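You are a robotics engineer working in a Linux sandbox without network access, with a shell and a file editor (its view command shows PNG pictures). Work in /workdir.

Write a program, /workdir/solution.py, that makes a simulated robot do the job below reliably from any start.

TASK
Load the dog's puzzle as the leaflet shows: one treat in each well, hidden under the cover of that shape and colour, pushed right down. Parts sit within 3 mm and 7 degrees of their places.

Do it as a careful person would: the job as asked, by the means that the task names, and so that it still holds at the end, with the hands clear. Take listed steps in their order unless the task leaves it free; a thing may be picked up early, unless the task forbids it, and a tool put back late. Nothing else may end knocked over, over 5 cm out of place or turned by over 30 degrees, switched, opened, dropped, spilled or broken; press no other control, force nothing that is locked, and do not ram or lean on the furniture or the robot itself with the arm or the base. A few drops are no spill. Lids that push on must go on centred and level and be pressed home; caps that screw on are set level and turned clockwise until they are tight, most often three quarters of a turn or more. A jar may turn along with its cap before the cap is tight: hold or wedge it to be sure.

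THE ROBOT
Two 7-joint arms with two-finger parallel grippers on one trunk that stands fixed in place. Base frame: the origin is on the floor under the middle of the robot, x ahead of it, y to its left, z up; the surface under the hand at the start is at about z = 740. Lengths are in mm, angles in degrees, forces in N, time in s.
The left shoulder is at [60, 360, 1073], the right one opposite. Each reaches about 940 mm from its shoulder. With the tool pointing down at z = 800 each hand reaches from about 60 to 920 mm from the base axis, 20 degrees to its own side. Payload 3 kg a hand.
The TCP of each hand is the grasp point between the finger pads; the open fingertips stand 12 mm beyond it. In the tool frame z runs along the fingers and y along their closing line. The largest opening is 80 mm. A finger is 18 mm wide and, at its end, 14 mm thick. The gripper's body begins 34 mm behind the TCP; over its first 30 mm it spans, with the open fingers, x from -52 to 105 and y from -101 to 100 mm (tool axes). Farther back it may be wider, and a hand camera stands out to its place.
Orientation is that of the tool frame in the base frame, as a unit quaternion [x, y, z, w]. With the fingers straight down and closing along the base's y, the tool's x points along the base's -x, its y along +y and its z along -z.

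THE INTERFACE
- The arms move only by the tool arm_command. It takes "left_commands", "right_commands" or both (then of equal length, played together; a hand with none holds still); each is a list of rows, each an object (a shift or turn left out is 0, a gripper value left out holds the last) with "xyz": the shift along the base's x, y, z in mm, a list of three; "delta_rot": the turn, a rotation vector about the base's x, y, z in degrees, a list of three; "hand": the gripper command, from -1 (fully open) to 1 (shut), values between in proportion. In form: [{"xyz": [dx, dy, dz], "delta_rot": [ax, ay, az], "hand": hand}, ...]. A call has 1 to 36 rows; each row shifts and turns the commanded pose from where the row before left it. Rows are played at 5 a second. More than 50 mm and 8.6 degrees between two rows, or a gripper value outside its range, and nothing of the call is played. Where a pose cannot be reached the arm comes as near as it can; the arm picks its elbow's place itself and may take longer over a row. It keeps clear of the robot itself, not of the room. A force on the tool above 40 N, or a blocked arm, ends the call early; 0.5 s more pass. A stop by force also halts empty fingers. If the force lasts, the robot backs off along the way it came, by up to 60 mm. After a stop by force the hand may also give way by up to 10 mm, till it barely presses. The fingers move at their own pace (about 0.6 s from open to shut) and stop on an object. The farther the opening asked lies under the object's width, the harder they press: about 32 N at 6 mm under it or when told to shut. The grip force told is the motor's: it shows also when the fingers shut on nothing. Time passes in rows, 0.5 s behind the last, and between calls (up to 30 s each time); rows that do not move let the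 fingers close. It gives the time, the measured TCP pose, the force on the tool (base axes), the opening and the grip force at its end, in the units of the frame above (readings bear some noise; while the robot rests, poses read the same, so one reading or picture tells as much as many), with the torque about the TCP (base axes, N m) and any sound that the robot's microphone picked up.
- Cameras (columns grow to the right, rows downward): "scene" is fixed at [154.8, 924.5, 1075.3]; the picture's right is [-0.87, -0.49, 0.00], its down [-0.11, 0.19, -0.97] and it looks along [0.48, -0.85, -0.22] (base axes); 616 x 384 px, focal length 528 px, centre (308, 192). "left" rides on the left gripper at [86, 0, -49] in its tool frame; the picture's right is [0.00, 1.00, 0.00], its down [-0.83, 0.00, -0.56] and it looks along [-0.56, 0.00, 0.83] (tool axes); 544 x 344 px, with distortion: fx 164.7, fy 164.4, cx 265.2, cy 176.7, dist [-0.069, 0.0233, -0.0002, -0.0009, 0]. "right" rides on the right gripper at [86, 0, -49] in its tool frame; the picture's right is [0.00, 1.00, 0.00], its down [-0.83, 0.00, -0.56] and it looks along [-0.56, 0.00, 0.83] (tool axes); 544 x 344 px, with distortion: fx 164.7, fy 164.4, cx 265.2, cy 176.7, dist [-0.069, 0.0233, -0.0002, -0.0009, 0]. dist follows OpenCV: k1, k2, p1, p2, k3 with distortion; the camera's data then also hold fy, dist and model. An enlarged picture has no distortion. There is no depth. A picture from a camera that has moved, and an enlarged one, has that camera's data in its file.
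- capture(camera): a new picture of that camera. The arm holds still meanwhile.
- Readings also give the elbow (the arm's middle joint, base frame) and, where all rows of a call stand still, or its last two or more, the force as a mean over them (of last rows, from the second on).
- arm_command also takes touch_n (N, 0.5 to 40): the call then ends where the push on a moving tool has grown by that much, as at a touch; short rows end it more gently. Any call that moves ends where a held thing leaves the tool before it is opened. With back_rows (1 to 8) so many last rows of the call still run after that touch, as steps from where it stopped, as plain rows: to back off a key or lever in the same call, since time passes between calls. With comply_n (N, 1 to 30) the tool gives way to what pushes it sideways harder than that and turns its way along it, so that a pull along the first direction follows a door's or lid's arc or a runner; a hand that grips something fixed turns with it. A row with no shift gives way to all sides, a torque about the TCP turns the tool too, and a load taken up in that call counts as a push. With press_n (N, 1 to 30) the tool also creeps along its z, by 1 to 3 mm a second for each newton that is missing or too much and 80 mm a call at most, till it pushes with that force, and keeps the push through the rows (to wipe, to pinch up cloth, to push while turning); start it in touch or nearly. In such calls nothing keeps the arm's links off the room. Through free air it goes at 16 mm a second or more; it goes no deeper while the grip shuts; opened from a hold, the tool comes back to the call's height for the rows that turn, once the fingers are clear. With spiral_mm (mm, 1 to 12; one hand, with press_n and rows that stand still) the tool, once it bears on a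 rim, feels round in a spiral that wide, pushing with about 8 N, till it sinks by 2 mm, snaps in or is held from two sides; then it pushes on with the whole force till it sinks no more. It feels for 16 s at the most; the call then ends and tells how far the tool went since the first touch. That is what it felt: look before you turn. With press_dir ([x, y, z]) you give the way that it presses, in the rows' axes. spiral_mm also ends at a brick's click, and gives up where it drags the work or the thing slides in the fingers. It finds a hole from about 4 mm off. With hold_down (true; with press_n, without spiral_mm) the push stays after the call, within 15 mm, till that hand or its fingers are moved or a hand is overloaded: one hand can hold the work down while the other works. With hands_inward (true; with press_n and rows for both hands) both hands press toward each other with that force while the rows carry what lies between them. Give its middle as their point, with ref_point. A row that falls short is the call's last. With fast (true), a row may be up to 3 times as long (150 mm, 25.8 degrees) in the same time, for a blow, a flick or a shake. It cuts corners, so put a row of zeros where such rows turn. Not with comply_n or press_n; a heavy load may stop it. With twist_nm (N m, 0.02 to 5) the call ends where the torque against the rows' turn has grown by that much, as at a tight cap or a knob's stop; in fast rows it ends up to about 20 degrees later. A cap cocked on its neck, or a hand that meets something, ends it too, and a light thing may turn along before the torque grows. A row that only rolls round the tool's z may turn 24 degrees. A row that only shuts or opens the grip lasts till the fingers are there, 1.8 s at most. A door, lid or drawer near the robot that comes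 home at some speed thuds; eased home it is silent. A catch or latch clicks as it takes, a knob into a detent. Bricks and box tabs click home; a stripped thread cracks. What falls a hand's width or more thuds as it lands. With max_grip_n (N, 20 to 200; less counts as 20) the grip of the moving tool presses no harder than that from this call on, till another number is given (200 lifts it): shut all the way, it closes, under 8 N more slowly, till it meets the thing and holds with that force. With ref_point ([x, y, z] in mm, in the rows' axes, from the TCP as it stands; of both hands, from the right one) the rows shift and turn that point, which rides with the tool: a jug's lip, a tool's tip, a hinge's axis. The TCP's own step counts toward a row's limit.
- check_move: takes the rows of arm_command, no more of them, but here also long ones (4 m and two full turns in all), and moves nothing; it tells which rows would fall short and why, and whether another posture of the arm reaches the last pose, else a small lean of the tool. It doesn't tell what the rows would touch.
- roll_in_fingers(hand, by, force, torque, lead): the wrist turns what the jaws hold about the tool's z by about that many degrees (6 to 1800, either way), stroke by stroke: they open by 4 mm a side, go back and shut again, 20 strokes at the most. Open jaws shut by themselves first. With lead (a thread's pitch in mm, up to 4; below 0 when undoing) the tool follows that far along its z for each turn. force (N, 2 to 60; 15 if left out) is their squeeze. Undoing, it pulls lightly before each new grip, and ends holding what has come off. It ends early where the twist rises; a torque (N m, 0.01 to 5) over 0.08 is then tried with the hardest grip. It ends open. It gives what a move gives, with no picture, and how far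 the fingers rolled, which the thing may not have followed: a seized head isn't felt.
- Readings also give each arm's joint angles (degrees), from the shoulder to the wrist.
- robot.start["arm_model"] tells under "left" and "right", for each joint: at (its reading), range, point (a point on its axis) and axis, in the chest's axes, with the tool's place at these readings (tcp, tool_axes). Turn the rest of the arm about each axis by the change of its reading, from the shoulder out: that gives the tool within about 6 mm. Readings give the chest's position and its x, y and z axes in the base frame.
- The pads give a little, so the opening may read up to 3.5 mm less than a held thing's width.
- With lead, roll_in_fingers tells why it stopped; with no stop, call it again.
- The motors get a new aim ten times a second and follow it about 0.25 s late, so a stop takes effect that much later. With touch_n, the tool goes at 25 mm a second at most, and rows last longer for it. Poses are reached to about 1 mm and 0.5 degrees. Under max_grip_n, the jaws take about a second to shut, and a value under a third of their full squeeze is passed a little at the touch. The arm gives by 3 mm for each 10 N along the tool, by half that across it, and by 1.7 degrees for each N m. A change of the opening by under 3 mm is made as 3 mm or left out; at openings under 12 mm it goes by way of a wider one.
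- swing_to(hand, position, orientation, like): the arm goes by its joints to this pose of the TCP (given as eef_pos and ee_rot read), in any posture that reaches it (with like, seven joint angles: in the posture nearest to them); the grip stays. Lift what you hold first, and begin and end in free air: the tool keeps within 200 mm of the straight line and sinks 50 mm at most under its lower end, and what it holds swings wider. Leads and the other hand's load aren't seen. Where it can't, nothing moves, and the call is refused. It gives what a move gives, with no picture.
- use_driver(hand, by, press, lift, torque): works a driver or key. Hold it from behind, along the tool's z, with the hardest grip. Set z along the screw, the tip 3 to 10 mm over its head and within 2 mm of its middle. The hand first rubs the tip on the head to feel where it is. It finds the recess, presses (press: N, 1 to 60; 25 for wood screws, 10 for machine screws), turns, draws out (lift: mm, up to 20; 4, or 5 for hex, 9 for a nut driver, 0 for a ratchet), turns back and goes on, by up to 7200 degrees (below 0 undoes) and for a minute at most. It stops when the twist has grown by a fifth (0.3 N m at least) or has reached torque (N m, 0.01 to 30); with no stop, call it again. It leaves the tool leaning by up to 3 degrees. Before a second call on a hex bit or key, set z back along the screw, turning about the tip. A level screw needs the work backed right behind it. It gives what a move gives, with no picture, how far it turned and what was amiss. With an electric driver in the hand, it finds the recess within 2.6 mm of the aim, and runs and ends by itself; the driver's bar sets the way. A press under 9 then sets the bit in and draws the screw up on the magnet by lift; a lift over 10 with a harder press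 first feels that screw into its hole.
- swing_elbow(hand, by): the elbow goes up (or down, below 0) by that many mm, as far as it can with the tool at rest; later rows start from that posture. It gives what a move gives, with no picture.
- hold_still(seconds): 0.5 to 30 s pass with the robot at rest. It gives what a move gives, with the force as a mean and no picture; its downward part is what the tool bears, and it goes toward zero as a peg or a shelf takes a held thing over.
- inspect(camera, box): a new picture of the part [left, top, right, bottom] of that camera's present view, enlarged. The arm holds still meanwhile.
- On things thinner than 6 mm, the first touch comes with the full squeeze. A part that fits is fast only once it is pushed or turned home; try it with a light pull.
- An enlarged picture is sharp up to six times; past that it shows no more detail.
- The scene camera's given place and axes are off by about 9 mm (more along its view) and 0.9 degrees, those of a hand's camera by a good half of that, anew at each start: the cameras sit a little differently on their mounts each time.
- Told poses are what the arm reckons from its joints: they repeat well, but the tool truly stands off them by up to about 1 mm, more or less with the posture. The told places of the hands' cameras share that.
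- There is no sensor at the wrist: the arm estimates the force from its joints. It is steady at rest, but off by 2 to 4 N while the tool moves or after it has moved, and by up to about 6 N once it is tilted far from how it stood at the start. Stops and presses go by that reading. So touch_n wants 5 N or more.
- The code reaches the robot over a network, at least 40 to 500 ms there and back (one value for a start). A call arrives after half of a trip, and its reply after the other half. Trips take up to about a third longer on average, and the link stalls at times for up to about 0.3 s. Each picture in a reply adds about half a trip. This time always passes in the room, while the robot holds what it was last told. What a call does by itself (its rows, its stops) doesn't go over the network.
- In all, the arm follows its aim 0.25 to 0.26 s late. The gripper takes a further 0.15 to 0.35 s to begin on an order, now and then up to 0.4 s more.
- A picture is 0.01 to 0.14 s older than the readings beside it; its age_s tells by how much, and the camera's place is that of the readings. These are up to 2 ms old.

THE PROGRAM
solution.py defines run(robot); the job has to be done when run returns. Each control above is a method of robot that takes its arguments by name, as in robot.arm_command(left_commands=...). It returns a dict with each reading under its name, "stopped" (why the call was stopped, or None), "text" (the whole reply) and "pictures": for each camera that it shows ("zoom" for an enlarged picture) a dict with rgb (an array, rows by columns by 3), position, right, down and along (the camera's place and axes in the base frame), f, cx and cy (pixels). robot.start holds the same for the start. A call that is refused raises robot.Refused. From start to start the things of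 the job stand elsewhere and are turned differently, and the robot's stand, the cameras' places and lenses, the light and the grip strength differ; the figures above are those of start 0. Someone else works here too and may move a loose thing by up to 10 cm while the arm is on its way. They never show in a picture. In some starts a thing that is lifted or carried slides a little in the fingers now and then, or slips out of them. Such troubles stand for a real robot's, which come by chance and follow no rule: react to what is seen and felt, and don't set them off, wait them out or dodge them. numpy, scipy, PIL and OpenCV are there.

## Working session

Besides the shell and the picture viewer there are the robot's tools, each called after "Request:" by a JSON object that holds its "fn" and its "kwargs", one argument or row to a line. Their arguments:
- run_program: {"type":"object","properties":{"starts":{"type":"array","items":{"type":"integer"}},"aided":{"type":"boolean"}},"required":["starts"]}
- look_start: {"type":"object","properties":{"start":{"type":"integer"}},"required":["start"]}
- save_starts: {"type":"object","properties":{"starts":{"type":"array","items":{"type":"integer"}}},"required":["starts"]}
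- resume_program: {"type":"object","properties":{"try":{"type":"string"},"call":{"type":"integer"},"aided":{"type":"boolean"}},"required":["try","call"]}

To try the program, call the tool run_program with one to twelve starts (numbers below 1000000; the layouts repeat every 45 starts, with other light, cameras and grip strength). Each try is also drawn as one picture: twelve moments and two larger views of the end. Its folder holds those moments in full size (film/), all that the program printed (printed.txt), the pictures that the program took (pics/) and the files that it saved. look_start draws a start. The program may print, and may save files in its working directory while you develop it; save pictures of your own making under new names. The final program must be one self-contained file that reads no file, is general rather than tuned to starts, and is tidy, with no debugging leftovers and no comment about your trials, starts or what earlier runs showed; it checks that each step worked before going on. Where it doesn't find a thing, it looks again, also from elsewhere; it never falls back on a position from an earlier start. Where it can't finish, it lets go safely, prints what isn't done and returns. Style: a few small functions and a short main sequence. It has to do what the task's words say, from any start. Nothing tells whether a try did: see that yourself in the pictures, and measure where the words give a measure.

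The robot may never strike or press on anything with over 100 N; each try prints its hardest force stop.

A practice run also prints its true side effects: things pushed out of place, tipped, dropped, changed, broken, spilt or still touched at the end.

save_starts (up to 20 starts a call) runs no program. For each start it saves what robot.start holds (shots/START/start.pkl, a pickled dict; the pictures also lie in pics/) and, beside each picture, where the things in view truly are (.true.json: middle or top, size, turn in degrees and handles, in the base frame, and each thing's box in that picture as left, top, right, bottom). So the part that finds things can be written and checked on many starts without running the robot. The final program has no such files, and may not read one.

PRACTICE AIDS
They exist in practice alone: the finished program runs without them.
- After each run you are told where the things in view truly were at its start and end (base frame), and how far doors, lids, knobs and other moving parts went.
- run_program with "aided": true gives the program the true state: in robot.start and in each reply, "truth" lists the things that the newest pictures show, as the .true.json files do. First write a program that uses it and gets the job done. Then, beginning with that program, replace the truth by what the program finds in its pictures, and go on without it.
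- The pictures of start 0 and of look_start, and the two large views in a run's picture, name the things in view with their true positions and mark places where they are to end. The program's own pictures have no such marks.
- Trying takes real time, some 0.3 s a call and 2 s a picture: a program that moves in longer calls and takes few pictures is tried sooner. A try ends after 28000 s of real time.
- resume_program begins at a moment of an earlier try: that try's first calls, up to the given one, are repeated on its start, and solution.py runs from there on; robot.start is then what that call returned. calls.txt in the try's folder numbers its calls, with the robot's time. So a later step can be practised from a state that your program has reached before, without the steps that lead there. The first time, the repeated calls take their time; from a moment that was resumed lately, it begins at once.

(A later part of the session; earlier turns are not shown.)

```bash
cd /workdir; cat src/d_job.py dev/hooks.py
```

```text
# ---------------------------------------------------------------- looking the table over

VIEWPOINTS = [(0, 470, 330), (0, 610, 200), (1, 600, -170), (1, 460, -90),
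              (0, 430, 90), (0, 580, 540), (1, 520, -380), (0, 700, 30)]


def views(scene):
    """Yields an arm and its picture from one viewpoint after the other."""
    for index, x, y in VIEWPOINTS:
        arm = scene.arms[index]
        travel(scene, arm, [x, y, LOOKOUT, 0, 0])
        yield arm, arm.look()


def go_over_board(scene, arm, twist):
    offset = scene.board[:2, 3] - arm.shoulder[:2]
    spot = arm.shoulder[:2] + offset * min(1, 680 / np.linalg.norm(offset))
    travel(scene, arm, [*spot, 950, arm.bearing(spot) + arm.side * (twist - 25), 0])


def calibrate_camera(scene, arm):
    """Looks at the board from three sides, to correct both the camera's mount and the board's pose."""
    pictures = []
    for twist in (70, 0, -70):
        go_over_board(scene, arm, twist)
        pictures.append(arm.look(moved(scene.board, prism(np.zeros((1, 2)), [(5, 135)]))))
    correction, board, match = calibrate(pictures, scene.board)
    if match < 0.5:
        raise Setback("the wells can't be made out")
    arm.correction, scene.board = correction, board


def table_like(picture):
    logs = cv2.medianBlur(np.log(picture.rgb.mean(axis=2) + 8), 3)
    grey = np.abs(picture.chroma) < 0.2
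    usual = np.nanmedian(picture.spread(np.where(grey, logs, np.nan), level(TABLE))[30:150, 150:350])
    return grey & (np.abs(logs - usual) < 0.3)


def map_table(scene):
    """Finds the board, the leaflets and the parts, and tells bare table from clutter."""
    seen = []
    for view in views(scene):
        seen.append(view)
        pictures = [picture for _, picture in seen]
        if len(seen) >= 4 and (board := spot_board(pictures)) is not None:
            break
    else:
        raise Setback("the board is nowhere to be seen")
    scene.board, scene.loose = board, []
    for arm in reversed(scene.arms):
        calibrate_camera(scene, arm)
    for arm, picture in seen:
        picture.correct(arm.correction)
    scene.leaflets = spot_leaflets(pictures, scene.board)
    find_parts(scene)
    coloured = seen_mean([p.spread(np.abs(p.chroma) > 0.3, level(TABLE + 15)) for p in pictures]) > 0.9
    scene.clutter = coloured & (grown(scene.heights(), 21) <= TABLE)
    scene.bare = seen_mean([picture.spread(table_like(picture), level(TABLE)) for picture in pictures]) > 0.6
    scene.mapped = True


def guess_parts(scene, picture):
    """Blobs that have the colour and the size of a missing part."""
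    ground, taken = tops([moved(scene.board, SLAB)]), grown(scene.heights(), 6) > RIM + 11
    return [Part(name, upright(*GRID[cell], max(ground[cell], TRAY if name == "treat" else TABLE) + kind.half))
            for name, kind in KINDS.items() if scene.missing(name)
            for cell in islice(peaks(spot_parts(picture, name, ground) * ~taken, 0.3, 2 * kind.half), 12)]


def wanted(scene, part, ruled_out=()):
    known = [other for other in [*scene.parts(), *ruled_out] if other.name == part.name]
    return scene.missing(part.name) and all(apart(part.pose, other.pose) > 14 for other in known)


def examine(scene, guess):
    """Looks at a part from as many sides as an arm can get to. Returns its pose, whichever way up, and the match."""
    planner, centre = Planner(scene, guess), guess.pose[:3, 3]

    def aims(arm):
        for twist in (-130, -45, 45, 130):
            yaw = arm.bearing(centre) - 45 * arm.side + twist
            options = [(*centre[:2] - back * heading(yaw), HOVER + 5, yaw, 0) for back in (80, 40, 120, 0, 170)]
            yield from islice((aim for aim in options if planner.strain(arm, 80, *aim) < np.inf), 1)

    arm = max(scene.arms, key=lambda arm: len(list(aims(arm))) + arm.side * centre[1] / 5000)
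    pictures = []
    for aim in aims(arm):
        travel(scene, arm, aim)
        arm.set_gap(80)
        pictures.append(arm.look(around(points_of(guess), 26)))
    own_rim = [scene.rim(guess.name)] if guess.name in WELLS else []
    return fit_fallen(pictures, guess.name, guess.pose, own_rim) if pictures else (guess.pose, 0)


def find_parts(scene):
    """Goes from viewpoint to viewpoint until every part that is still to be loaded has been measured."""
    ruled_out = []
    for arm, picture in views(scene):
        guesses = guess_parts(scene, picture)
        for guess in guesses:
            if wanted(scene, guess) and guess.name not in scene.handled - {"treat"}:
                pose, match = fit_standing(arm.look(around(points_of(guess), 18)), guess.name, guess.pose)
                if match > 0.7 and wanted(scene, Part(guess.name, pose)):
                    scene.loose.append(Part(guess.name, pose))
        for guess in guesses:
            is_clutter = scene.clutter[tuple(cells(guess.pose[:2, 3]))]
            if wanted(scene, guess, ruled_out) and guess.name in scene.handled and not is_clutter:
                pose, match = examine(scene, guess)
                if match > 0.48 and wanted(scene, Part(guess.name, pose)):
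                    scene.loose.append(Part(guess.name, pose, examined=True))
                ruled_out.append(guess)
        if not any(map(scene.missing, KINDS)):
            break


# ---------------------------------------------------------------- measuring and checking

def glare(picture, part):
    """A cover's upper half, where it is seen at so flat an angle that it mirrors the room."""
    eye = picture.eye(upright(*part.pose[:3, 3]))
    points = points_of(part) - part.pose[:3, 3]
    flat = part.name != "treat" and eye[2] - KINDS[part.name].half < np.hypot(*eye[:2])
    return [points[points[:, 2] > 0] * [1.05, 1.05, 1] + part.pose[:3, 3]] if flat else []


def measure(picture, part, sigma=(6, 6, 2, 0.2, 0.2, 8), axes=np.eye(4), in_the_way=()):
    """The part as this picture shows it near the pose where it is expected, or None."""
    pose = part.pose
    for reaches in ([14, 8], [4, 2, 1.5]):
        hidden = [*in_the_way, *glare(picture, Part(part.name, pose))]
        pose, match = fit([picture], [(part.name, KINDS[part.name].solid)], pose, sigma, reaches, axes, hidden)
    return Part(part.name, pose) if match > 0.5 else None


def remeasure(scene, arm, part):
    if part.examined:
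        return part
    if not (seen := measure(arm.look(around(points_of(part), 16)), part)):
        raise Setback(f"the {KINDS[part.name].label} is not where it was")
    scene.loose = [seen if other is part else other for other in scene.loose]
    return seen


def measure_well(scene, picture, well, in_the_way=()):
    """The pose of the well's floor as this picture shows it, or None."""
    pose, match = fit([picture], [(well, KINDS[well].rim)], scene.floor(well), [4, 4, 0.7, 0.1, 0.1, 0.7],
                      [10, 5, 3, 2, 1.5], in_the_way=in_the_way)
    return pose if match > 0.4 else None


def sits_right(picture, name, floor, slack, in_the_way=()):
    """Whether the picture shows the part in the middle of that well, and square to it."""
    expected = Part(name, floor @ upright(0, 0, KINDS[name].half))
    seen = measure(picture, expected, (6, 6, 0.2, 0.2, 0.2, 8 if name == "treat" else 1), in_the_way=in_the_way)
    return seen and apart(seen.pose, floor) < slack and abs(wrap(yaw_of(seen.pose) - yaw_of(floor), 90)) < 2.5 * slack


def is_loaded(scene, arm, name, well, slack):
    """Looks at a well from where the arm stands, and tells whether that part sits right in it."""
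    part, rim = points_of(Part(name, scene.seat(name, well))), scene.rim(well)
    picture = arm.look(around(np.vstack([rim, part]), 10))
    covers = [points_of(other) for other in scene.parts() if other.name != "treat"]
    floor = measure_well(scene, picture, well, [part, *covers])
    return floor is not None and sits_right(picture, name, floor, slack, [rim] * (name == well))


def review(scene):
    """Looks at the loaded wells once more, from up to three sides, and takes back the steps that no longer hold."""
    arm, covers = scene.arms[0], [part for part in scene.parts() if part.name != "treat"]
    doubts = [(name, well) for name, well in sorted(scene.loaded)
              if name != "treat" or all(apart(cover.pose, scene.floor(well)) > 55 for cover in covers)]
    for twist in (0, 70, -70):
        if doubts:
            go_over_board(scene, arm, twist)
            doubts = [step for step in doubts if not is_loaded(scene, arm, *step, 2.4 if step[0] == "treat" else 5)]
    scene.loaded -= set(doubts)


# ---------------------------------------------------------------- handling the parts

def drag(scene, part):
    """Draws a part that can't be gripped where it is toward open table."""
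    if not (route := plan_drag(scene, part)):
        raise Setback(f"the {KINDS[part.name].label} is out of reach")
    arm = route.arm
    travel(scene, arm, at_height(route.start, max(route.start[2] + 45, HOVER)))
    arm.set_gap(80)
    scene.handled.add(part.name)
    lower(arm, route.start, route.start[2] - 2)
    depth = arm.aim[2] - 2
    arm.move(at_height(route.start, depth), at_height(route.end, depth), stride=4, touch_n=20)
    raise Setback(f"the {KINDS[part.name].label} could not be gripped where it was and has been drawn aside")


def pick(scene, part, seat):
    """Grips the part, measuring it anew from over it and before the fingers close. Returns the route to take."""
    for _ in range(3):
        route, expected = plan(scene, part, seat) or drag(scene, part), part.pose
        arm, gap = route.arm, opening(part, route.grip)
        travel(scene, arm, at_height(taking_aim(part.pose, route.grip), HOVER))
        arm.set_gap(gap)
        part = remeasure(scene, arm, part)
        if apart(part.pose, expected) < 8:
            break
    aim = taking_aim(part.pose, route.grip)
    arm.go(at_height(aim, HOVER), at_height(aim, aim[2] + 45), stride=25)
    arm.go(aim, stride=8, touch_n=9)
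    part = remeasure(scene, arm, part)
    aim = taking_aim(part.pose, route.grip)
    if np.linalg.norm(aim[:3] - arm.aim[:3]) > 1.5:
        arm.go(aim, stride=2, touch_n=9)
    arm.shut()
    scene.handled.add(part.name)
    if abs(arm.gap - width(part.name, route.grip.turn)) > 8:
        arm.set_gap(gap)
        raise Setback(f"the fingers did not get hold of the {KINDS[part.name].label}")
    arm.held, arm.taken_from = Part(part.name, np.linalg.inv(grip_pose(part.pose, route.grip)) @ part.pose), part.pose
    scene.loose = [other for other in scene.loose if other is not part]
    return route


def in_hand(arm):
    return Part(arm.held.name, arm.tool @ arm.held.pose)


def aim_for(arm, goal):
    """The aim that brings the held part to the goal."""
    aim = aim_of(goal @ np.linalg.inv(arm.held.pose))
    aim[:3] += (goal - tool_pose(aim) @ arm.held.pose)[:3, 3]
    return aim


def lower(arm, aim, z):
    """Goes down over the aim to that height, or until the held part touches."""
    arm.go(at_height(aim, arm.aim[2]), at_height(aim, aim[2] + 14), stride=15)
    arm.move(at_height(aim, z), stride=1.5, touch_n=6)


def release(arm, rise):
    arm.set_gap(arm.gap + 14)
    arm.lift(arm.aim[2] + rise)


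def set_down(scene, arm, goal):
    name, aim = arm.held.name, aim_for(arm, goal)
    travel(scene, arm, at_height(aim, aim[2] + 45))
    lower(arm, aim, aim[2] - 4)
    release(arm, 80)
    scene.loose.append(Part(name, goal))


def spare_place(scene, arm):
    """A pose on the bare table for the held part, the same way up as it was taken; else the one it came from."""
    planner, rest = Planner(scene, in_hand(arm)), arm.taken_from.copy()
    rest[:3, 3] = 0, 0, TABLE - (KINDS[arm.held.name].solid @ rest[2, :3]).min()
    goals = [upright(*spot, 0, yaw) @ rest for spot in scene.free_spots(None) for yaw in range(0, 360, 30)]
    strains = [planner.strain(arm, round(arm.gap) + 14, *aim_for(arm, goal)) for goal in goals]
    return goals[np.argmin(strains)] if np.isfinite(strains).any() else arm.taken_from


def line_up(scene, arm, well, goal):
    """Carries the held part over its well and measures both. Returns the picture, the well's floor and the aim."""
    name, aim = arm.held.name, aim_for(arm, goal)
    travel(scene, arm, at_height(aim, max(HOVER, aim[2] + 5.2 * KINDS[name].half)))
    picture = arm.look(np.vstack([around(points_of(in_hand(arm)), 3), around(scene.rim(well), 8)]))
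    if not (seen := measure(picture, in_hand(arm), (4, 0.7, 3, 0.7, 4, 1), axes=arm.tool)):
        raise Setback(f"the {KINDS[name].label} sits badly in the fingers")
    arm.held = Part(name, np.linalg.inv(arm.tool) @ seen.pose)
    if (floor := measure_well(scene, picture, well, [points_of(seen)])) is None:
        scene.mapped = False
        raise Setback(f"the {well} well is not where it was")
    seats = alike(name, floor @ upright(0, 0, KINDS[name].half))
    return picture, floor, aim_for(arm, min(seats, key=lambda seat: abs(wrap(yaw_of(seat) - yaw_of(goal)))))


def put_treat(scene, arm, well, goal):
    _, _, aim = line_up(scene, arm, well, goal)
    lower(arm, aim, depth := max(aim[2] - 0.7, RIM + 13.5))
    if arm.aim[2] > depth + 7:
        raise Setback(f"something is in the way in the {well} well")
    release(arm, 68)
    if not is_loaded(scene, arm, "treat", well, 1.8):
        raise Setback(f"the treat is not squarely in the {well} well")


def put_cover(scene, arm, well, goal):
    for _ in range(3):
        picture, floor, aim = line_up(scene, arm, well, goal)
        if not sits_right(picture, "treat", floor, 3.5, [points_of(in_hand(arm))]):
            scene.loaded.discard(("treat", well))
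            raise Setback(f"the treat is no longer in the middle of the {well} well")
        lower(arm, aim, aim[2] - 0.7)
        if arm.aim[2] > aim[2] + 1:
            arm.press(10)
        if arm.aim[2] < aim[2] + 5.5:
            release(arm, 35)
            return push_home(arm, well, floor)
    raise Setback(f"the {well} cover does not go into its well")


def push_home(arm, well, floor):
    """Presses on the cover with the closed fingertips, harder each time, until it is felt to be right down."""
    aim = np.array([*floor[:2, 3], BOARD + 2 * KINDS[well].half, *arm.aim[3:]])
    aim[:3] -= 12 * tool_pose(aim)[:3, 2] - [0, 0, 9 * abs(np.sin(np.radians(aim[4])))]
    arm.set_gap(13)
    arm.move(at_height(aim, aim[2] + 14), at_height(aim, aim[2] - 2), stride=4, touch_n=7)
    for force in (14, 22, 30):
        arm.press(force)
        if (high := arm.aim[2] - aim[2]) < 1.5:
            break
    arm.lift()
    if abs(high) > 2.5:
        raise Setback(f"the {well} cover is not right down")


# ---------------------------------------------------------------- the job

def load(scene, name, well):
    """Does one step of the leaflet, or brings its part nearer to where the step can be done."""
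    if scene.missing(name):
        find_parts(scene)
    seat, parts = scene.seat(name, well), [part for part in scene.loose if part.name == name]
    if not parts:
        raise Setback(f"no {KINDS[name].label} was found")
    route = pick(scene, min(parts, key=lambda part: apart(part.pose, seat)), seat)
    if apart(route.goal, seat) > 1:
        set_down(scene, route.arm, route.goal)
    else:
        (put_treat if name == "treat" else put_cover)(scene, route.arm, well, route.goal)
        scene.loaded.add((name, well))


def clear_hands(scene):
    """Puts down what a hand still holds, and raises both."""
    for arm in scene.arms:
        if arm.held:
            set_down(scene, arm, spare_place(scene, arm))
        arm.lift()


def recover(scene, name):
    """Makes sure of the board, of where the parts of that kind are now, and of what is in the wells."""
    clear_hands(scene)
    scene.loose = [part for part in scene.loose if part.name != name]
    (find_parts if scene.mapped else map_table)(scene)
    review(scene)


def run(robot):
    scene, tries, unsure = Scene(robot), Counter(), True
    while scene.to_do() and tries[step := scene.to_do()[0]] < TRIES:
        tries[step] += 1
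        if tries[step] > 3:
            scene.handled.add(step[0])
        try:
            if unsure:
                recover(scene, step[0])
            unsure = False
            load(scene, *scene.to_do()[0])
            if not scene.to_do():
                review(scene)
        except Setback as setback:
            print(f"Looking again: {setback}.")
            unsure = True
    with suppress(Setback):
        clear_hands(scene)
        for arm in scene.arms:
            park(arm)
    for name, well in scene.to_do():
        print(f"Not done: the {KINDS[name].label} is not in the {well} well.")


# ==== development hooks
import time as _time, pickle as _pickle, traceback as _tb
np.set_printoptions(suppress=True, linewidth=220, precision=1)
_P0 = [None]; _LOG = open("log.txt", "w"); _N = [0]; _R = [None]; _SHOTS = []
def _log(*a): print(*a, file=_LOG, flush=True)
def _p(m): return np.r_[m[:3, 3], yaw_of(m), tilt_of(m)]
_fit = fit
def fit(pictures, solids, pose, sigma, reaches, *a, **k):
    out, match = _fit(pictures, solids, pose, sigma, reaches, *a, **k)
    if reaches[-1] > 5: _P0[0] = pose; return out, match
    if _P0[0] is not None: pose, _P0[0] = _P0[0], None
    who = _tb.extract_stack(limit=4)
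    if who[-2].name not in ("fit_standing", "<listcomp>", "<genexpr>", "fits"):
        p = pictures[0]
        _log("   fit", who[-3].name, who[-2].name, solids[0][0], _p(pose), "d", _p(out) - _p(pose), "match %.2f" % match, "pic", p.n)
        _draw(p, [(n, moved(out, s)) for n, s in solids], "%.2f" % match)
    return out, match
def _draw(p, solids, text):
    if not hasattr(p, "im"): p.im = np.ascontiguousarray(p.rgb[..., ::-1].astype(np.uint8)); p.k = 0
    for n, s in solids:
        cv2.polylines(p.im, [cv2.convexHull((np.clip(p.pixels(s) - .5, -2000, 2000) * 16).astype(np.int32))], True, (255, 255, 255), 1, cv2.LINE_AA, 4)
    p.k += 1; cv2.putText(p.im, solids[0][0] + " " + text, (380, 18 * p.k), 0, .5, (0, 255, 255), 1)
    cv2.imwrite("o%03d.jpg" % p.n, p.im)
_fs = fit_standing
def fit_standing(picture, name, pose):
    out, match = _fs(picture, name, pose)
    _log("   standing", name, _p(pose), "->", _p(out), "match %.2f" % match, "pic", picture.n); _draw(picture, [(name, moved(out, KINDS[name].solid))], "%.2f" % match)
    return out, match
_ff = fit_fallen
def fit_fallen(pictures, name, pose, w):
    out, match = _ff(pictures, name, pose, w); _P0[0] = None
    _log("   fallen", name, _p(pose), "->", _p(out), "match %.2f" % match, "pics", [p.n for p in pictures])
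    for p in pictures: _draw(p, [(name, moved(out, KINDS[name].solid)), (name, moved(out, KINDS[name].lip if name != "treat" else CUBE))], "%.2f" % match)
    return out, match
_sr = sits_right
def sits_right(p, name, floor, slack, *a):
    r = _sr(p, name, floor, slack, *a); _log("   sits", name, slack, bool(r)); return r
_look = Arm.look
def look(self, points=None):
    p = _look(self, points); _N[0] += 1; p.n = _N[0]
    _SHOTS.append(dict(n=p.n, arm=self.name, shot=p.shot, correction=self.correction, tool=p.tool, gap=p.gap, cast=p.cast, truth=_T[0]))
    if points is None: cv2.imwrite("o%03d.jpg" % p.n, p.rgb[..., ::-1].astype(np.uint8)); _log("   wide", p.n)
    return p
Arm.look = look
_T = [None]
_cmd = Arm.command
def command(self, rows, **o):
    try: return _cmd(self, rows, **o)
    finally:
        r = self.reading; _T[0] = r.get("truth")
        _log("  %s t%.0f n%d" % (self.name[0].upper(), r["clock"], len(rows)), o or "", self.aim, "gap", self.gap, "F", r[self.name + "_ft_force"], "J", np.round(r[self.name + "_joint angles"]).astype(int), (r["stopped"] or "")[:110])
Arm.command = command
def _trace(name, show):
    f = globals()[name]
    def g(*a, **k):
        _log(name, show(*a, **k)); return f(*a, **k)
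    globals()[name] = g
_trace("load", lambda s, n, w: (n, w)); _trace("recover", lambda s, n: n); _trace("review", lambda s: ""); _trace("set_down", lambda s, a, g: _p(g)); _trace("find_parts", lambda s: "")
_trace("lower", lambda a, aim, z: (aim, round(z, 1))); _trace("push_home", lambda a, w, g: "")
_plan = plan
def plan(scene, part, seat):
    r = _plan(scene, part, seat); _log(" plan", part.name, _p(part.pose), *((r.arm.name, tuple(r.grip), "goal", _p(r.goal), "cost %.1f" % r.cost) if r else ["NONE"])); return r
_pd = plan_drag
def plan_drag(scene, part):
    r = _pd(scene, part); _log(" plan drag", *((r.arm.name, r.start, r.end, "cost %.1f" % r.cost) if r else ["NONE"])); return r
_cal = calibrate
def calibrate(p, b):
    c, b, m = _cal(p, b); _log("calibrate", c[:3, 3], _p(b), m); return c, b, m
_si = Setback.__init__
def _init(self, m): _si(self, m); _log("SETBACK", m, "pic", _N[0])
Setback.__init__ = _init
_sc = Scene.__init__
def _sinit(self, robot): _sc(self, robot); _R[0] = self
Scene.__init__ = _sinit
_run = run
def run(robot):
    t0 = _time.time()
    try: _run(robot)
    finally:
        s = _R[0]; _log("END", len(s.loaded), "pics", _N[0], "real", round(_time.time() - t0), "leaflets", [_p(l) for l in s.leaflets])
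        _pickle.dump(dict(shots=_SHOTS, board=s.board, leaflets=s.leaflets, bare=s.bare, clutter=s.clutter), open("shots.pkl", "wb"))
```

Request:
{"fn": "run_program", "kwargs": {
  "starts": [5,14,9,1,30,34]
}}

```text
start 5: the program ran to its end; ended at 1908 s after 951 calls; force stops 0; side effects: none; picture: runs/017_start5/film.png
truly, at the start (base frame, mm): puzzle board middle [664.0, 169.0, 759.0], turned -8.0 degrees; dog treat middle [629.0, 452.0, 753.0], turned -102.0 degrees; red round cover middle [575.0, -224.0, 759.0], turned 163.0 degrees; dog treat middle [627.0, 400.0, 753.0], turned -98.0 degrees; blue square cover middle [752.0, -70.0, 759.0], turned 104.0 degrees; dog treat middle [694.0, 450.0, 753.0], turned -84.0 degrees; yellow hexagonal cover middle [681.0, -55.0, 759.0], turned -30.0 degrees; dog treat middle [692.0, 398.0, 753.0], turned -90.0 degrees; green oval cover middle [435.0, -100.0, 759.0], turned 82.0 degrees; dog treat middle [758.0, 422.0, 753.0], turned -101.0 degrees; purple arched cover middle [816.0, 11.0, 759.0], turned -168.0 degrees; feeder cover middle [670.0, -355.0, 754.0], turned -90.0 degrees; ant moat middle [815.0, -345.0, 753.0], turned -90.0 degrees; hanger rod middle [815.0, -440.0, 795.0], turned 90.0 degrees; nectar dish middle [690.0, -580.0, 774.0], turned -90.0 degrees; treat plate middle [693.0, 424.0, 746.0], turned -92.0 degrees
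truly, at the end (base frame, mm): puzzle board middle [664.0, 168.0, 759.0], turned -8.0 degrees; dog treat middle [605.0, 134.0, 779.0], turned -98.0 degrees; red round cover middle [575.0, 222.0, 789.0], turned -167.0 degrees; blue square cover middle [669.0, 207.0, 789.0], turned 83.0 degrees; dog treat middle [709.0, 122.0, 779.0], turned -98.0 degrees; yellow hexagonal cover middle [424.0, 142.0, 759.0], turned 31.0 degrees; green oval cover middle [435.0, -100.0, 759.0], turned 82.0 degrees; dog treat middle [764.0, 195.0, 779.0], turned -98.0 degrees; purple arched cover middle [816.0, 11.0, 759.0], turned -168.0 degrees; nectar dish middle [690.0, -580.0, 774.0], turned -90.0 degrees; feeder cover middle [670.0, -355.0, 754.0], turned -90.0 degrees; treat plate middle [693.0, 424.0, 746.0], turned -92.0 degrees
Looking again: the treat is not where it was.
Looking again: the right arm did not get where it was sent.
Looking again: the red cover slipped out of the fingers.
Looking again: the red cover slipped out of the fingers.
Looking again: the left arm did not get where it was sent.
Looking again: the left arm did not get where it was sent.
Looking again: the left arm did not get where it was sent.
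Looking again: the left arm did not get where it was sent.
Looking again: the left arm did not get where it was sent.
Looking again: the left arm did not get where it was sent.
Looking again: the left arm did not get where it was sent.
Looking again: the left arm did not get where it was sent.
Looking again: the left arm did not get where it was sent.
Looking again: the left arm did not get where it was sent.
Looking again: the left arm did not get where it was sent.
Looking again: the yellow cover slipped out of the fingers.
Looking again: the treat is not squarely in the yellow well.
Looking again: the yellow cover is not where it was.
Not done: the yellow cover is not in the yellow well.
Not done: the purple cover is not in the purple well.
Not done: the green cover is not in the green well.

start 14: the program ran to its end; ended at 1640 s after 910 calls; force stops 1, the hardest at 40 N; side effects: none; picture: runs/017_start14/film.png
truly, at the start (base frame, mm): puzzle board middle [564.0, 192.0, 759.0], turned 36.0 degrees; dog treat middle [556.0, 490.0, 753.0], turned -85.0 degrees; red round cover middle [688.0, -166.0, 759.0], turned 99.0 degrees; dog treat middle [569.0, 440.0, 753.0], turned -81.0 degrees; blue square cover middle [846.0, -82.0, 759.0], turned -47.0 degrees; dog treat middle [619.0, 507.0, 753.0], turned -68.0 degrees; yellow hexagonal cover middle [517.0, -44.0, 759.0], turned -91.0 degrees; dog treat middle [632.0, 457.0, 753.0], turned -73.0 degrees; green oval cover middle [389.0, -80.0, 759.0], turned -126.0 degrees; dog treat middle [688.0, 499.0, 753.0], turned -85.0 degrees; purple arched cover middle [652.0, -66.0, 759.0], turned -47.0 degrees; feeder cover middle [620.0, -305.0, 754.0], turned -90.0 degrees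; hanger rod middle [765.0, -390.0, 795.0], turned 90.0 degrees; ant moat middle [765.0, -295.0, 753.0], turned -90.0 degrees; nectar dish middle [640.0, -530.0, 774.0], turned -90.0 degrees; puzzle leaflet middle [876.0, 208.0, 873.0], turned -88.0 degrees
truly, at the end (base frame, mm): puzzle board middle [564.0, 192.0, 759.0], turned 35.0 degrees; red round cover middle [464.0, 170.0, 789.0], turned 107.0 degrees; blue square cover middle [541.0, 224.0, 789.0], turned -54.0 degrees; yellow hexagonal cover middle [618.0, 279.0, 789.0], turned -84.0 degrees; green oval cover middle [546.0, 127.0, 789.0], turned -145.0 degrees; purple arched cover middle [630.0, 188.0, 789.0], turned 36.0 degrees; treat plate middle [625.0, 482.0, 746.0], turned -75.0 degrees; nectar dish middle [640.0, -530.0, 774.0], turned -90.0 degrees; feeder flower middle [605.0, -695.0, 746.0], turned -21.0 degrees; feeder flower middle [535.0, -765.0, 746.0], turned -67.0 degrees; feeder cover middle [620.0, -305.0, 754.0], turned -90.0 degrees
Looking again: the blue cover is not where it was.
Looking again: the right arm did not get where it was sent.
Looking again: the left arm did not get where it was sent.
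Looking again: the purple cover slipped out of the fingers.
Looking again: the purple cover slipped out of the fingers.
Looking again: the treat is no longer in the middle of the purple well.
Looking again: the treat is not squarely in the purple well.
Looking again: the treat is not squarely in the purple well.
Looking again: the treat is not squarely in the purple well.
Looking again: the treat is not squarely in the purple well.
Looking again: the purple cover does not go into its well.
Looking again: the left arm did not get where it was sent.
Looking again: the right arm did not get where it was sent.
Looking again: the right arm did not get where it was sent.

start 9: the program ran to its end; ended at 2088 s after 949 calls; force stops 1, the hardest at 40 N; side effects: none; picture: runs/017_start9/film.png
truly, at the start (base frame, mm): puzzle board middle [572.0, 262.0, 759.0], turned -5.0 degrees; dog treat middle [585.0, 518.0, 753.0], turned -76.0 degrees; red round cover middle [739.0, -61.0, 759.0], turned 168.0 degrees; dog treat middle [606.0, 471.0, 753.0], turned -73.0 degrees; blue square cover middle [862.0, 51.0, 759.0], turned 143.0 degrees; dog treat middle [645.0, 544.0, 753.0], turned -59.0 degrees; yellow hexagonal cover middle [642.0, 85.0, 759.0], turned -161.0 degrees; dog treat middle [666.0, 497.0, 753.0], turned -64.0 degrees; green oval cover middle [663.0, -37.0, 759.0], turned -148.0 degrees; dog treat middle [715.0, 547.0, 753.0], turned -76.0 degrees; purple arched cover middle [763.0, 100.0, 759.0], turned -112.0 degrees; feeder cover middle [720.0, -255.0, 754.0], turned -90.0 degrees; ant moat middle [865.0, -245.0, 753.0], turned -90.0 degrees; hanger rod middle [865.0, -340.0, 795.0], turned 90.0 degrees; nectar dish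 middle [740.0, -480.0, 774.0], turned -90.0 degrees; treat plate middle [655.0, 521.0, 746.0], turned -66.0 degrees
truly, at the end (base frame, mm): puzzle board middle [573.0, 262.0, 759.0], turned -5.0 degrees; dog treat middle [671.0, 295.0, 779.0], turned -95.0 degrees; red round cover middle [482.0, 310.0, 789.0], turned -157.0 degrees; blue square cover middle [576.0, 301.0, 789.0], turned 175.0 degrees; dog treat middle [621.0, 217.0, 779.0], turned -95.0 degrees; yellow hexagonal cover middle [657.0, 107.0, 761.0], turned -169.0 degrees; green oval cover middle [663.0, -37.0, 759.0], turned -148.0 degrees; dog treat middle [517.0, 226.0, 779.0], turned -95.0 degrees; purple arched cover middle [763.0, 100.0, 759.0], turned -112.0 degrees; treat plate middle [655.0, 521.0, 746.0], turned -66.0 degrees; feeder flower middle [635.0, -715.0, 746.0], turned -67.0 degrees
Looking again: the red cover slipped out of the fingers.
Looking again: the right arm did not get where it was sent.
Looking again: the left arm did not get where it was sent.
Looking again: the left arm did not get where it was sent.
Looking again: the left arm did not get where it was sent.
Looking again: the left arm did not get where it was sent.
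Looking again: the left arm did not get where it was sent.
Looking again: the left arm did not get where it was sent.
Looking again: the left arm did not get where it was sent.
Looking again: the left arm did not get where it was sent.
Looking again: the left arm did not get where it was sent.
Looking again: the yellow cover slipped out of the fingers.
Looking again: the left arm did not get where it was sent.
Looking again: the left arm did not get where it was sent.
Looking again: the yellow cover could not be gripped where it was and has been drawn aside.
Looking again: the yellow cover could not be gripped where it was and has been drawn aside.
Looking again: the treat is not squarely in the yellow well.
Looking again: the yellow cover could not be gripped where it was and has been drawn aside.
Looking again: the yellow cover could not be gripped where it was and has been drawn aside.
Not done: the yellow cover is not in the yellow well.
Not done: the purple cover is not in the purple well.
Not done: the green cover is not in the green well.

start 1: the program ran to its end; ended at 632 s after 399 calls; force stops 0; side effects: none; picture: runs/017_start1/film.png
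truly, at the start (base frame, mm): puzzle board middle [688.0, 156.0, 759.0], turned -1.0 degrees; dog treat middle [662.0, 396.0, 753.0], turned -97.0 degrees; red round cover middle [834.0, -193.0, 759.0], turned -139.0 degrees; dog treat middle [664.0, 344.0, 753.0], turned -94.0 degrees; blue square cover middle [854.0, -26.0, 759.0], turned 88.0 degrees; dog treat middle [727.0, 399.0, 753.0], turned -80.0 degrees; yellow hexagonal cover middle [613.0, -51.0, 759.0], turned 82.0 degrees; dog treat middle [729.0, 347.0, 753.0], turned -86.0 degrees; green oval cover middle [626.0, -187.0, 759.0], turned -121.0 degrees; dog treat middle [793.0, 375.0, 753.0], turned -97.0 degrees; purple arched cover middle [699.0, -34.0, 759.0], turned -154.0 degrees; feeder cover middle [720.0, -355.0, 754.0], turned -90.0 degrees; treat plate middle [728.0, 373.0, 746.0], turned -88.0 degrees; ant moat middle [865.0, -345.0, 753.0], turned -90.0 degrees; hanger rod middle [865.0, -440.0, 795.0], turned 90.0 degrees; puzzle leaflet middle [1026.0, 91.0, 873.0], turned -96.0 degrees
truly, at the end (base frame, mm): puzzle board middle [688.0, 156.0, 759.0], turned -1.0 degrees; dog treat middle [636.0, 117.0, 779.0], turned -91.0 degrees; red round cover middle [834.0, -193.0, 759.0], turned -139.0 degrees; dog treat middle [593.0, 199.0, 779.0], turned -91.0 degrees; blue square cover middle [854.0, -26.0, 759.0], turned 88.0 degrees; dog treat middle [739.0, 116.0, 779.0], turned -90.0 degrees; yellow hexagonal cover middle [613.0, -51.0, 759.0], turned 82.0 degrees; dog treat middle [689.0, 197.0, 779.0], turned -91.0 degrees; green oval cover middle [626.0, -187.0, 759.0], turned -121.0 degrees; dog treat middle [783.0, 196.0, 779.0], turned -91.0 degrees; purple arched cover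 middle [699.0, -34.0, 759.0], turned -154.0 degrees
Looking again: the right arm did not get where it was sent.
Looking again: the right arm did not get where it was sent.
Looking again: the right arm did not get where it was sent.
Looking again: the right arm did not get where it was sent.
Looking again: the right arm did not get where it was sent.
Looking again: the right arm did not get where it was sent.
Looking again: the right arm did not get where it was sent.
Looking again: the right arm did not get where it was sent.
Looking again: the right arm did not get where it was sent.
Looking again: the right arm did not get where it was sent.
Looking again: the right arm did not get where it was sent.
Looking again: the right arm did not get where it was sent.
Looking again: the right arm did not get where it was sent.
Looking again: the right arm did not get where it was sent.
Looking again: the right arm did not get where it was sent.
Looking again: the right arm did not get where it was sent.
Not done: the red cover is not in the red well.
Not done: the blue cover is not in the blue well.
Not done: the yellow cover is not in the yellow well.
Not done: the purple cover is not in the purple well.
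Not done: the green cover is not in the green well.

start 30: the program ran to its end; ended at 1105 s after 653 calls; force stops 0; side effects: none; picture: runs/017_start30/film.png
truly, at the start (base frame, mm): puzzle board middle [579.0, 229.0, 759.0], turned 8.0 degrees; dog treat middle [499.0, 473.0, 753.0], turned -73.0 degrees; red round cover middle [705.0, -54.0, 759.0], turned -137.0 degrees; dog treat middle [522.0, 427.0, 753.0], turned -70.0 degrees; blue square cover middle [909.0, 93.0, 759.0], turned -84.0 degrees; dog treat middle [557.0, 503.0, 753.0], turned -56.0 degrees; yellow hexagonal cover middle [566.0, 44.0, 759.0], turned -64.0 degrees; dog treat middle [580.0, 456.0, 753.0], turned -61.0 degrees; green oval cover middle [545.0, -80.0, 759.0], turned 129.0 degrees; dog treat middle [627.0, 509.0, 753.0], turned -73.0 degrees; purple arched cover middle [680.0, 43.0, 759.0], turned -57.0 degrees; feeder cover middle [620.0, -205.0, 754.0], turned -90.0 degrees; ant moat middle [765.0, -195.0, 753.0], turned -90.0 degrees; hanger rod middle [765.0, -290.0, 795.0], turned 90.0 degrees; treat plate middle [568.0, 479.0, 746.0], turned -63.0 degrees; nectar dish middle [640.0, -430.0, 774.0], turned -90.0 degrees
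truly, at the end (base frame, mm): puzzle board middle [579.0, 229.0, 759.0], turned 8.0 degrees; red round cover middle [479.0, 256.0, 789.0], turned -131.0 degrees; blue square cover middle [574.0, 268.0, 789.0], turned -172.0 degrees; dog treat middle [532.0, 182.0, 779.0], turned -83.0 degrees; yellow hexagonal cover middle [669.0, 281.0, 789.0], turned -52.0 degrees; green oval cover middle [534.0, 180.0, 789.0], turned -172.0 degrees; purple arched cover middle [637.0, 195.0, 789.0], turned 8.0 degrees; treat plate middle [568.0, 479.0, 746.0], turned -63.0 degrees; feeder flower middle [535.0, -665.0, 746.0], turned -67.0 degrees; feeder flower middle [605.0, -595.0, 746.0], turned -21.0 degrees; feeder flower middle [535.0, -735.0, 746.0], turned -44.0 degrees; nectar dish middle [640.0, -430.0, 774.0], turned -90.0 degrees
Looking again: the treat slipped out of the fingers.
Looking again: the blue cover could not be gripped where it was and has been drawn aside.
Looking again: the left arm did not get where it was sent.
Looking again: the left arm did not get where it was sent.
Looking again: the left arm did not get where it was sent.
Looking again: the left arm did not get where it was sent.
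Looking again: the treat is no longer in the middle of the purple well.
Looking again: the left arm did not get where it was sent.
Looking again: the right arm did not get where it was sent.
Looking again: the right arm did not get where it was sent.

start 34: the program ran to its end; ended at 2138 s after 975 calls; force stops 0; side effects: none; picture: runs/017_start34/film.png
truly, at the start (base frame, mm): puzzle board middle [584.0, 185.0, 759.0], turned -139.0 degrees; dog treat middle [523.0, 473.0, 753.0], turned -100.0 degrees; red round cover middle [767.0, -144.0, 759.0], turned -10.0 degrees; dog treat middle [523.0, 421.0, 753.0], turned -96.0 degrees; blue square cover middle [875.0, -23.0, 759.0], turned 61.0 degrees; dog treat middle [588.0, 473.0, 753.0], turned -82.0 degrees; yellow hexagonal cover middle [449.0, -103.0, 759.0], turned -62.0 degrees; dog treat middle [588.0, 421.0, 753.0], turned -88.0 degrees; green oval cover middle [534.0, -110.0, 759.0], turned -46.0 degrees; dog treat middle [653.0, 448.0, 753.0], turned -99.0 degrees; purple arched cover middle [664.0, -81.0, 759.0], turned 60.0 degrees; treat plate middle [588.0, 447.0, 746.0], turned -90.0 degrees; feeder cover middle [620.0, -305.0, 754.0], turned -90.0 degrees; puzzle leaflet middle [930.0, 291.0, 873.0], turned -87.0 degrees; ant moat middle [765.0, -295.0, 753.0], turned -90.0 degrees; hanger rod middle [765.0, -390.0, 795.0], turned 90.0 degrees
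truly, at the end (base frame, mm): puzzle board middle [585.0, 185.0, 759.0], turned -139.0 degrees; red round cover middle [683.0, 217.0, 789.0], turned -94.0 degrees; blue square cover middle [612.0, 155.0, 789.0], turned -139.0 degrees; dog treat middle [596.0, 252.0, 779.0], turned -49.0 degrees; yellow hexagonal cover middle [541.0, 93.0, 789.0], turned -79.0 degrees; green oval cover middle [597.0, 250.0, 789.0], turned -139.0 degrees; purple arched cover middle [519.0, 182.0, 789.0], turned -139.0 degrees; treat plate middle [588.0, 447.0, 746.0], turned -90.0 degrees; nectar dish middle [640.0, -530.0, 774.0], turned -90.0 degrees; feeder flower middle [605.0, -695.0, 746.0], turned -21.0 degrees; feeder flower middle [535.0, -765.0, 746.0], turned -67.0 degrees; feeder cover middle [620.0, -305.0, 754.0], turned -90.0 degrees
Looking again: the red cover is not where it was.
Looking again: the left arm did not get where it was sent.
Looking again: the left arm did not get where it was sent.
Looking again: the left arm did not get where it was sent.
Looking again: the left arm did not get where it was sent.
Looking again: the left arm did not get where it was sent.
Looking again: the left arm did not get where it was sent.
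Looking again: the left arm did not get where it was sent.
Looking again: the right arm did not get where it was sent.
Looking again: the right arm did not get where it was sent.
Looking again: the blue cover slipped out of the fingers.
Looking again: the left arm did not get where it was sent.
Looking again: the right arm did not get where it was sent.
```

```bash
cd /workdir; for s in 1 5; do echo == $s; grep -n -B4 "SETBACK the .* arm did not" runs/017_start$s/log.txt | cut -c1-260 | head -60; done
```

```text
== 1
149- plan red [ 830.4 -190.1  758.9    1.4    0. ] right (120, 0, 0, 0) goal [592.2 197.7 789.   -0.7   0. ] cost 11.0
150-  L t195 n5  [614.9 116.6 989.7 -90.6  -0.7] gap 30.8 F [1.3, -0.5, 1.0] J [  5  16  20 111  -7  54 -62] 
151-  L t200 n16  [ 379.6  519.9 1050.    -0.    -0.1] gap 30.8 F [1.1, -0.3, 0.2] J [-24 -33  -3 154  -2  59 -25] 
152-  R t206 n26  [ 825.3 -192.7 1049.3  120.1   -0.1] gap 80.2 F [0.7, -0.5, 2.5] J [  11   63    7   22   -6   95 -107] 
153:SETBACK the right arm did not get where it was sent pic 45
--
179- plan red [ 830.5 -190.8  759.     0.     0. ] right (0, 0, 0, 0) goal [592.2 197.7 789.   29.3   0. ] cost 11.2
180-  L t222 n4  [667.1 155.4 990.1 -43.    0.1] gap 30.8 F [1.3, 0.9, -0.4] J [ -3  22  24 103 -10  57 -18] 
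181-  L t226 n13  [ 380.3  519.1 1050.6    0.     0.1] gap 30.8 F [-0.1, -0.8, 0.5] J [-28 -33   2 154   1  59 -27] 
182-  R t232 n21  [ 825.3 -195.  1049.9    0.1   -0.1] gap 80.2 F [-0.3, -0.8, 2.0] J [10 59  8 29 -6 92 13] 
183:SETBACK the right arm did not get where it was sent pic 52
--
209- plan red [ 830.2 -190.6  758.9   -5.1    0. ] right (30, 0, 0, 0) goal [592.2 197.7 789.   -0.7   0. ] cost 11.0
210-  L t248 n3  [666.8 156.1 990.2 -43.1   0.1] gap 30.8 F [0.5, -1.4, -0.1] J [ -7  22  28 103 -13  57 -16] 
211-  L t252 n13  [ 379.3  520.  1050.9    0.    -0.1] gap 30.8 F [-0.4, -0.9, 0.7] J [-32 -33   5 154   4  60 -30] 
212-  R t256 n21  [ 825.9 -194.  1049.6   24.6   -0. ] gap 80.2 F [0.4, -0.1, 1.3] J [ 10  61   8  26  -7  93 -11] 
213:SETBACK the right arm did not get where it was sent pic 59
--
219-   wide 60
220-  L t266 n3  [ 450.3  329.7 1049.4    0.1   -0.2] gap 30.8 F [1.4, 0.1, 1.3] J [-21 -28  24 148  13  59  -6] 
221-  L t270 n7  [ 379.7  520.1 1050.1    0.1    0.1] gap 30.8 F [1.3, 1.1, 0.5] J [-20 -33  -6 154  -4  59 -23] 
222-  R t275 n22  [ 804.6 -120.2 1051.   -72.2    0.1] gap 80.2 F [1.8, 0.2, -0.1] J [15 58 10 32 -8 91 92] 
223:SETBACK the right arm did not get where it was sent pic 60
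--
229-   wide 61
230-  L t286 n3  [ 450.5  329.9 1049.8    0.1    0.1] gap 30.8 F [1.1, -0.9, 3.3] J [ -7 -27  11 148   6  58   0] 
231-  L t289 n7  [ 379.3  519.9 1050.4   -0.    -0.1] gap 30.8 F [-0.3, -0.9, -0.2] J [-20 -33  -6 154  -4  60 -23] 
232-  R t294 n22  [ 805.9 -118.7 1050.4  -72.2   -0.3] gap 80.2 F [2.3, 0.6, 1.4] J [16 60  7 27 -6 92 91] 
233:SETBACK the right arm did not get where it was sent pic 61
--
239-   wide 62
240-  L t304 n3  [ 450.5  330.1 1049.8   -0.3   -0. ] gap 30.8 F [1.7, 0.8, -0.3] J [ -7 -26  11 148   6  58  -1] 
241-  L t307 n7  [ 380.   520.2 1050.8    0.1    0.2] gap 30.8 F [0.3, 0.1, -0.1] J [-20 -33  -6 154  -4  59 -23] 
242-  R t312 n21  [ 816.4 -155.5 1049.2  -72.2   -0.3] gap 80.2 F [1.6, 0.5, 1.7] J [14 60  3 28 -3 92 88] 
243:SETBACK the right arm did not get where it was sent pic 62
--
277- plan red [ 834.1 -193.5  758.6  -96.4    0.5] right (240, 0, 0, 0) goal [ 592.2  197.7  789.  -150.7    0. ] cost 11.7
278-  L t365 n3  [667.2 155.4 989.8 -43.1  -0. ] gap 30.8 F [0.9, -0.7, -0.4] J [  6  21  14 103  -6  57 -21] 
279-  L t369 n13  [ 380.   519.9 1049.9   -0.2   -0.1] gap 30.8 F [1.2, 0.5, -0.6] J [-20 -33  -6 154  -4  59 -24] 
280-  R t375 n29  [ 826.3 -200.4 1049.3  141.5    0.3] gap 80.2 F [0.4, 0.0, 2.2] J [   6   60   17   30  -14   92 -127] 
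281:SETBACK the right arm did not get where it was sent pic 72
--
315- plan red [ 834.1 -193.4  758.6  -48.1    0.4] right (0, 0, 0, 0) goal [592.2 197.7 789.   89.3   0. ] cost 12.6
316-  L t430 n3  [666.4 155.  990.5 -42.7  -0.1] gap 30.8 F [0.1, -1.4, -0.7] J [  7  21  13 103  -6  57 -20] 
317-  L t434 n13  [ 379.7  520.4 1049.9   -0.2   -0. ] gap 30.8 F [-0.1, -2.2, 0.4] J [-20 -33  -6 154  -4  59 -24] 
318-  R t438 n21  [ 826.1 -198.5 1050.2  -47.3   -0.4] gap 80.2 F [1.5, 0.7, 2.5] J [  7  63  20  23 -17  95  62] 
319:SETBACK the right arm did not get where it was sent pic 82
--
325-   wide 83
326-  L t449 n3  [ 450.2  330.3 1049.5    0.3    0.1] gap 30.8 F [0.7, -1.9, 0.0] J [ -7 -27  11 148   6  58   0] 
327-  L t452 n7  [ 379.5  519.8 1050.8   -0.3   -0.1] gap 30.8 F [2.4, -1.0, 0.7] J [-20 -33  -6 154  -4  60 -24] 
328-  R t456 n21  [ 816.5 -156.9 1049.5  -72.2   -0.4] gap 80.2 F [1.7, 0.5, 0.2] J [ 10  62  16  26 -14  94  90] 
329:SETBACK the right arm did not get where it was sent pic 83
--
335-   wide 84
336-  L t467 n3  [ 450.5  329.8 1049.4    0.3    0.3] gap 30.8 F [0.7, -0.4, -0.7] J [ -7 -27  11 149   6  57   0] 
337-  L t470 n7  [ 379.6  520.  1051.     0.1   -0.2] gap 30.8 F [1.1, -1.2, -0.9] J [-19 -33  -7 154  -5  60 -22] 
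338-  R t475 n22  [ 792.   -81.5 1049.5  -72.2    0.1] gap 80.2 F [1.6, -0.9, 0.3] J [ 16  59  15  31 -13  91  96] 
339:SETBACK the right arm did not get where it was sent pic 84
--
== 5
191-  R t293 n1  [575.  223.  835.9  82.1   1.9] gap 14.4 F [0.8, 1.2, -2.1] J [ 42  59  11  62 -10  58 -30] 
192-  R t295 n7 {'touch_n': 7} [575.1 220.8 820.8  82.2   1.8] gap 14.4 F [1.5, -0.3, 1.6] J [ 42  60  11  63 -10  56 -30] stopped in row 6 (right hand): the force on the tool changed by as much as was asked; the commanded pose now l
193-  R t297 n6 {'press_n': 14, 'press_dir': [0, 0, -1]} [574.8 221.  820.6  82.1   1.9] gap 12.5 F [-4.1, -5.5, 14.2] J [ 42  60  11  62 -10  56 -30] 
194-  R t298 n4  [574.9 220.8 851.9  82.1   1.9] gap 11.8 F [2.3, -0.9, -1.2] J [ 41  57  11  64 -10  59 -30] 
195:SETBACK the right arm did not get where it was sent pic 54
--
408-  L t683 n1  [668.3 208.5 835.1  -8.2   9.6] gap 12.9 F [-0.1, 0.0, -0.6] J [  5  31   8 117 -12  24  14] 
409-  L t685 n7 {'touch_n': 7} [667.8 208.1 821.9  -7.6   9.6] gap 12.9 F [-0.6, 1.2, 2.2] J [  6  32   7 117 -12  22  16] stopped in row 7 (left hand): the force on the tool changed by as much as was asked; the commanded pose now li
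410-  L t687 n6 {'press_n': 14, 'press_dir': [0, 0, -1]} [668.6 207.7 822.   -7.6   9.7] gap 12.9 F [-5.5, 2.4, 15.8] J [  6  32   7 117 -12  22  16] 
411-  L t689 n4  [668.4 208.1 853.3  -7.6   9.6] gap 12.9 F [-1.8, -1.0, 0.2] J [  5  28   8 117 -11  25  14] 
412:SETBACK the left arm did not get where it was sent pic 97
--
487-  L t809 n1  [763.7 195.2 830.4 -68.2   1. ] gap 13.7 F [-0.9, 1.7, 1.5] J [ 18  48  -6  83   8  49 -59] 
488-  L t811 n7 {'touch_n': 7} [764.2 194.7 820.9 -68.1   0.9] gap 13.7 F [-1.3, 0.5, 5.8] J [ 18  49  -6  83   7  48 -59] 
489-  L t813 n6 {'press_n': 14, 'press_dir': [0, 0, -1]} [764.4 194.7 820.8 -68.1   0.9] gap 13.7 F [-3.7, 2.4, 13.6] J [ 18  49  -6  83   7  48 -59] 
490-  L t815 n4  [763.7 194.8 852.6 -68.1   1. ] gap 13.7 F [-2.2, 0.3, -1.6] J [ 18  46  -6  83   7  51 -59] 
491:SETBACK the left arm did not get where it was sent pic 111
--
494-find_parts 
495-  L t821 n18  [ 471.   329.5 1049.7    0.     0.1] gap 13.7 F [-0.9, -0.7, 0.7] J [ 18 -23 -13 145  -6  57   9] 
496-   wide 112
497-  L t829 n35  [ 824.8  190.6 1049.7 -183.     0.1] gap 13.7 F [0.2, -1.2, 1.7] J [  13   61   -2   26    2   93 -171] 
498:SETBACK the left arm did not get where it was sent pic 112
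--
500-find_parts 
501-  L t838 n31  [ 471.   330.9 1049.8   -0.     0.5] gap 13.7 F [-0.4, 0.2, 1.6] J [ 14 -23 -10 145  -4  57   8] 
502-   wide 113
503-  L t846 n35  [ 826.4  190.8 1049.4 -184.4   -0.5] gap 13.7 F [-0.1, -0.9, 2.6] J [  12   62    0   24    0   94 -172] 
504:SETBACK the left arm did not get where it was sent pic 113
--
552-  L t927 n1  [762.4 194.7 833.3  -7.8   0.2] gap 14.1 F [-1.2, -1.0, -0.4] J [ 9 47  5 83 -5 49  8] 
553-  L t929 n7 {'touch_n': 7} [764.1 194.7 820.8  -7.8   0.2] gap 14.1 F [-1.8, 0.3, 2.7] J [ 9 49  5 83 -5 49  8] stopped in row 6 (left hand): the force on the tool changed by as much as was asked; the commanded pose now li
554-  L t931 n6 {'press_n': 14, 'press_dir': [0, 0, -1]} [765.2 194.4 820.8  -7.8   0.5] gap 14.1 F [-4.1, 1.1, 14.8] J [ 9 49  5 82 -5 48  8] 
555-  L t933 n4  [764.2 195.2 852.1  -7.8   0.2] gap 14.1 F [-1.1, 0.3, 0.2] J [ 9 46  6 83 -5 51  8] 
556:SETBACK the left arm did not get where it was sent pic 124
--
605-  L t1016 n1  [ 762.7  195.9  833.  -128.3    1. ] gap 14.1 F [-2.1, -0.5, 0.8] J [  -2   49   20   82  -18   51 -106] 
606-  L t1018 n7 {'touch_n': 7} [ 764.   194.3  821.  -128.1    0.9] gap 14.1 F [-2.7, 0.1, 5.4] J [  -2   51   19   82  -18   51 -106] 
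607-  L t1020 n6 {'press_n': 14, 'press_dir': [0, 0, -1]} [ 764.6  194.1  820.9 -128.2    0.6] gap 14.4 F [-5.9, 0.2, 13.6] J [  -2   51   19   82  -18   51 -106] 
608-  L t1021 n4  [ 763.4  194.3  851.5 -128.2    1. ] gap 14.1 F [0.7, -1.2, -0.2] J [  -2   48   20   82  -17   54 -106] 
609:SETBACK the left arm did not get where it was sent pic 135
--
658-  L t1102 n1  [763.6 194.1 834.5  51.4  -0.2] gap 13.7 F [-1.7, -1.7, -0.6] J [18 48 -6 82  6 50 62] 
659-  L t1104 n7 {'touch_n': 7} [763.4 194.6 821.   51.4  -0.1] gap 13.7 F [-1.0, -0.8, 0.8] J [18 49 -6 83  6 49 62] stopped in row 7 (left hand): the force on the tool changed by as much as was asked; the commanded pose now li
660-  L t1106 n6 {'press_n': 14, 'press_dir': [0, 0, -1]} [763.9 194.6 820.9  51.4  -0. ] gap 14.1 F [-6.0, -0.8, 14.1] J [18 49 -6 82  6 49 62] 
661-  L t1108 n4  [763.7 194.8 851.8  51.4  -0.1] gap 13.7 F [-4.5, -2.8, 0.3] J [18 46 -6 83  5 52 62] 
662:SETBACK the left arm did not get where it was sent pic 146
--
711-  L t1192 n1  [ 763.7  195.2  833.9 -188.3    0.3] gap 13.7 F [-1.5, -4.0, 1.3] J [  -2   50   19   82  -18   52 -166] 
712-  L t1195 n7 {'touch_n': 7} [ 763.   194.5  820.7 -188.3   -0.1] gap 13.7 F [-2.6, -3.1, 6.2] J [  -1   51   19   82  -19   50 -165] 
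713-  L t1197 n6 {'press_n': 14, 'press_dir': [0, 0, -1]} [ 763.2  194.4  820.7 -188.3   -0.1] gap 13.7 F [-7.3, -1.9, 13.1] J [  -1   51   19   82  -19   50 -165] 
714-  L t1198 n4  [ 762.9  194.6  853.5 -188.4    0. ] gap 13.7 F [-2.0, -1.9, 2.5] J [  -2   48   20   83  -18   53 -165] 
715:SETBACK the left arm did not get where it was sent pic 157
--
764-  L t1284 n1  [763.8 194.7 832.7 -68.1   0.3] gap 14.1 F [-2.0, -2.3, 1.3] J [  9  48   5  83  -4  50 -53] 
765-  L t1286 n7 {'touch_n': 7} [763.7 195.1 820.9 -68.1   0.3] gap 14.1 F [-0.6, 0.5, 2.4] J [  9  49   5  83  -4  48 -53] stopped in row 6 (left hand): the force on the tool changed by as much as was asked; the commanded pose now li
766-  L t1288 n6 {'press_n': 14, 'press_dir': [0, 0, -1]} [763.8 195.  820.8 -68.1   0.3] gap 13.7 F [-6.2, 1.6, 12.8] J [  9  49   5  83  -5  48 -53] 
767-  L t1289 n4  [763.4 195.1 853.5 -68.1   0.4] gap 14.1 F [-0.7, -1.2, 1.0] J [  9  46   5  83  -4  51 -53] 
768:SETBACK the left arm did not get where it was sent pic 168
--
```

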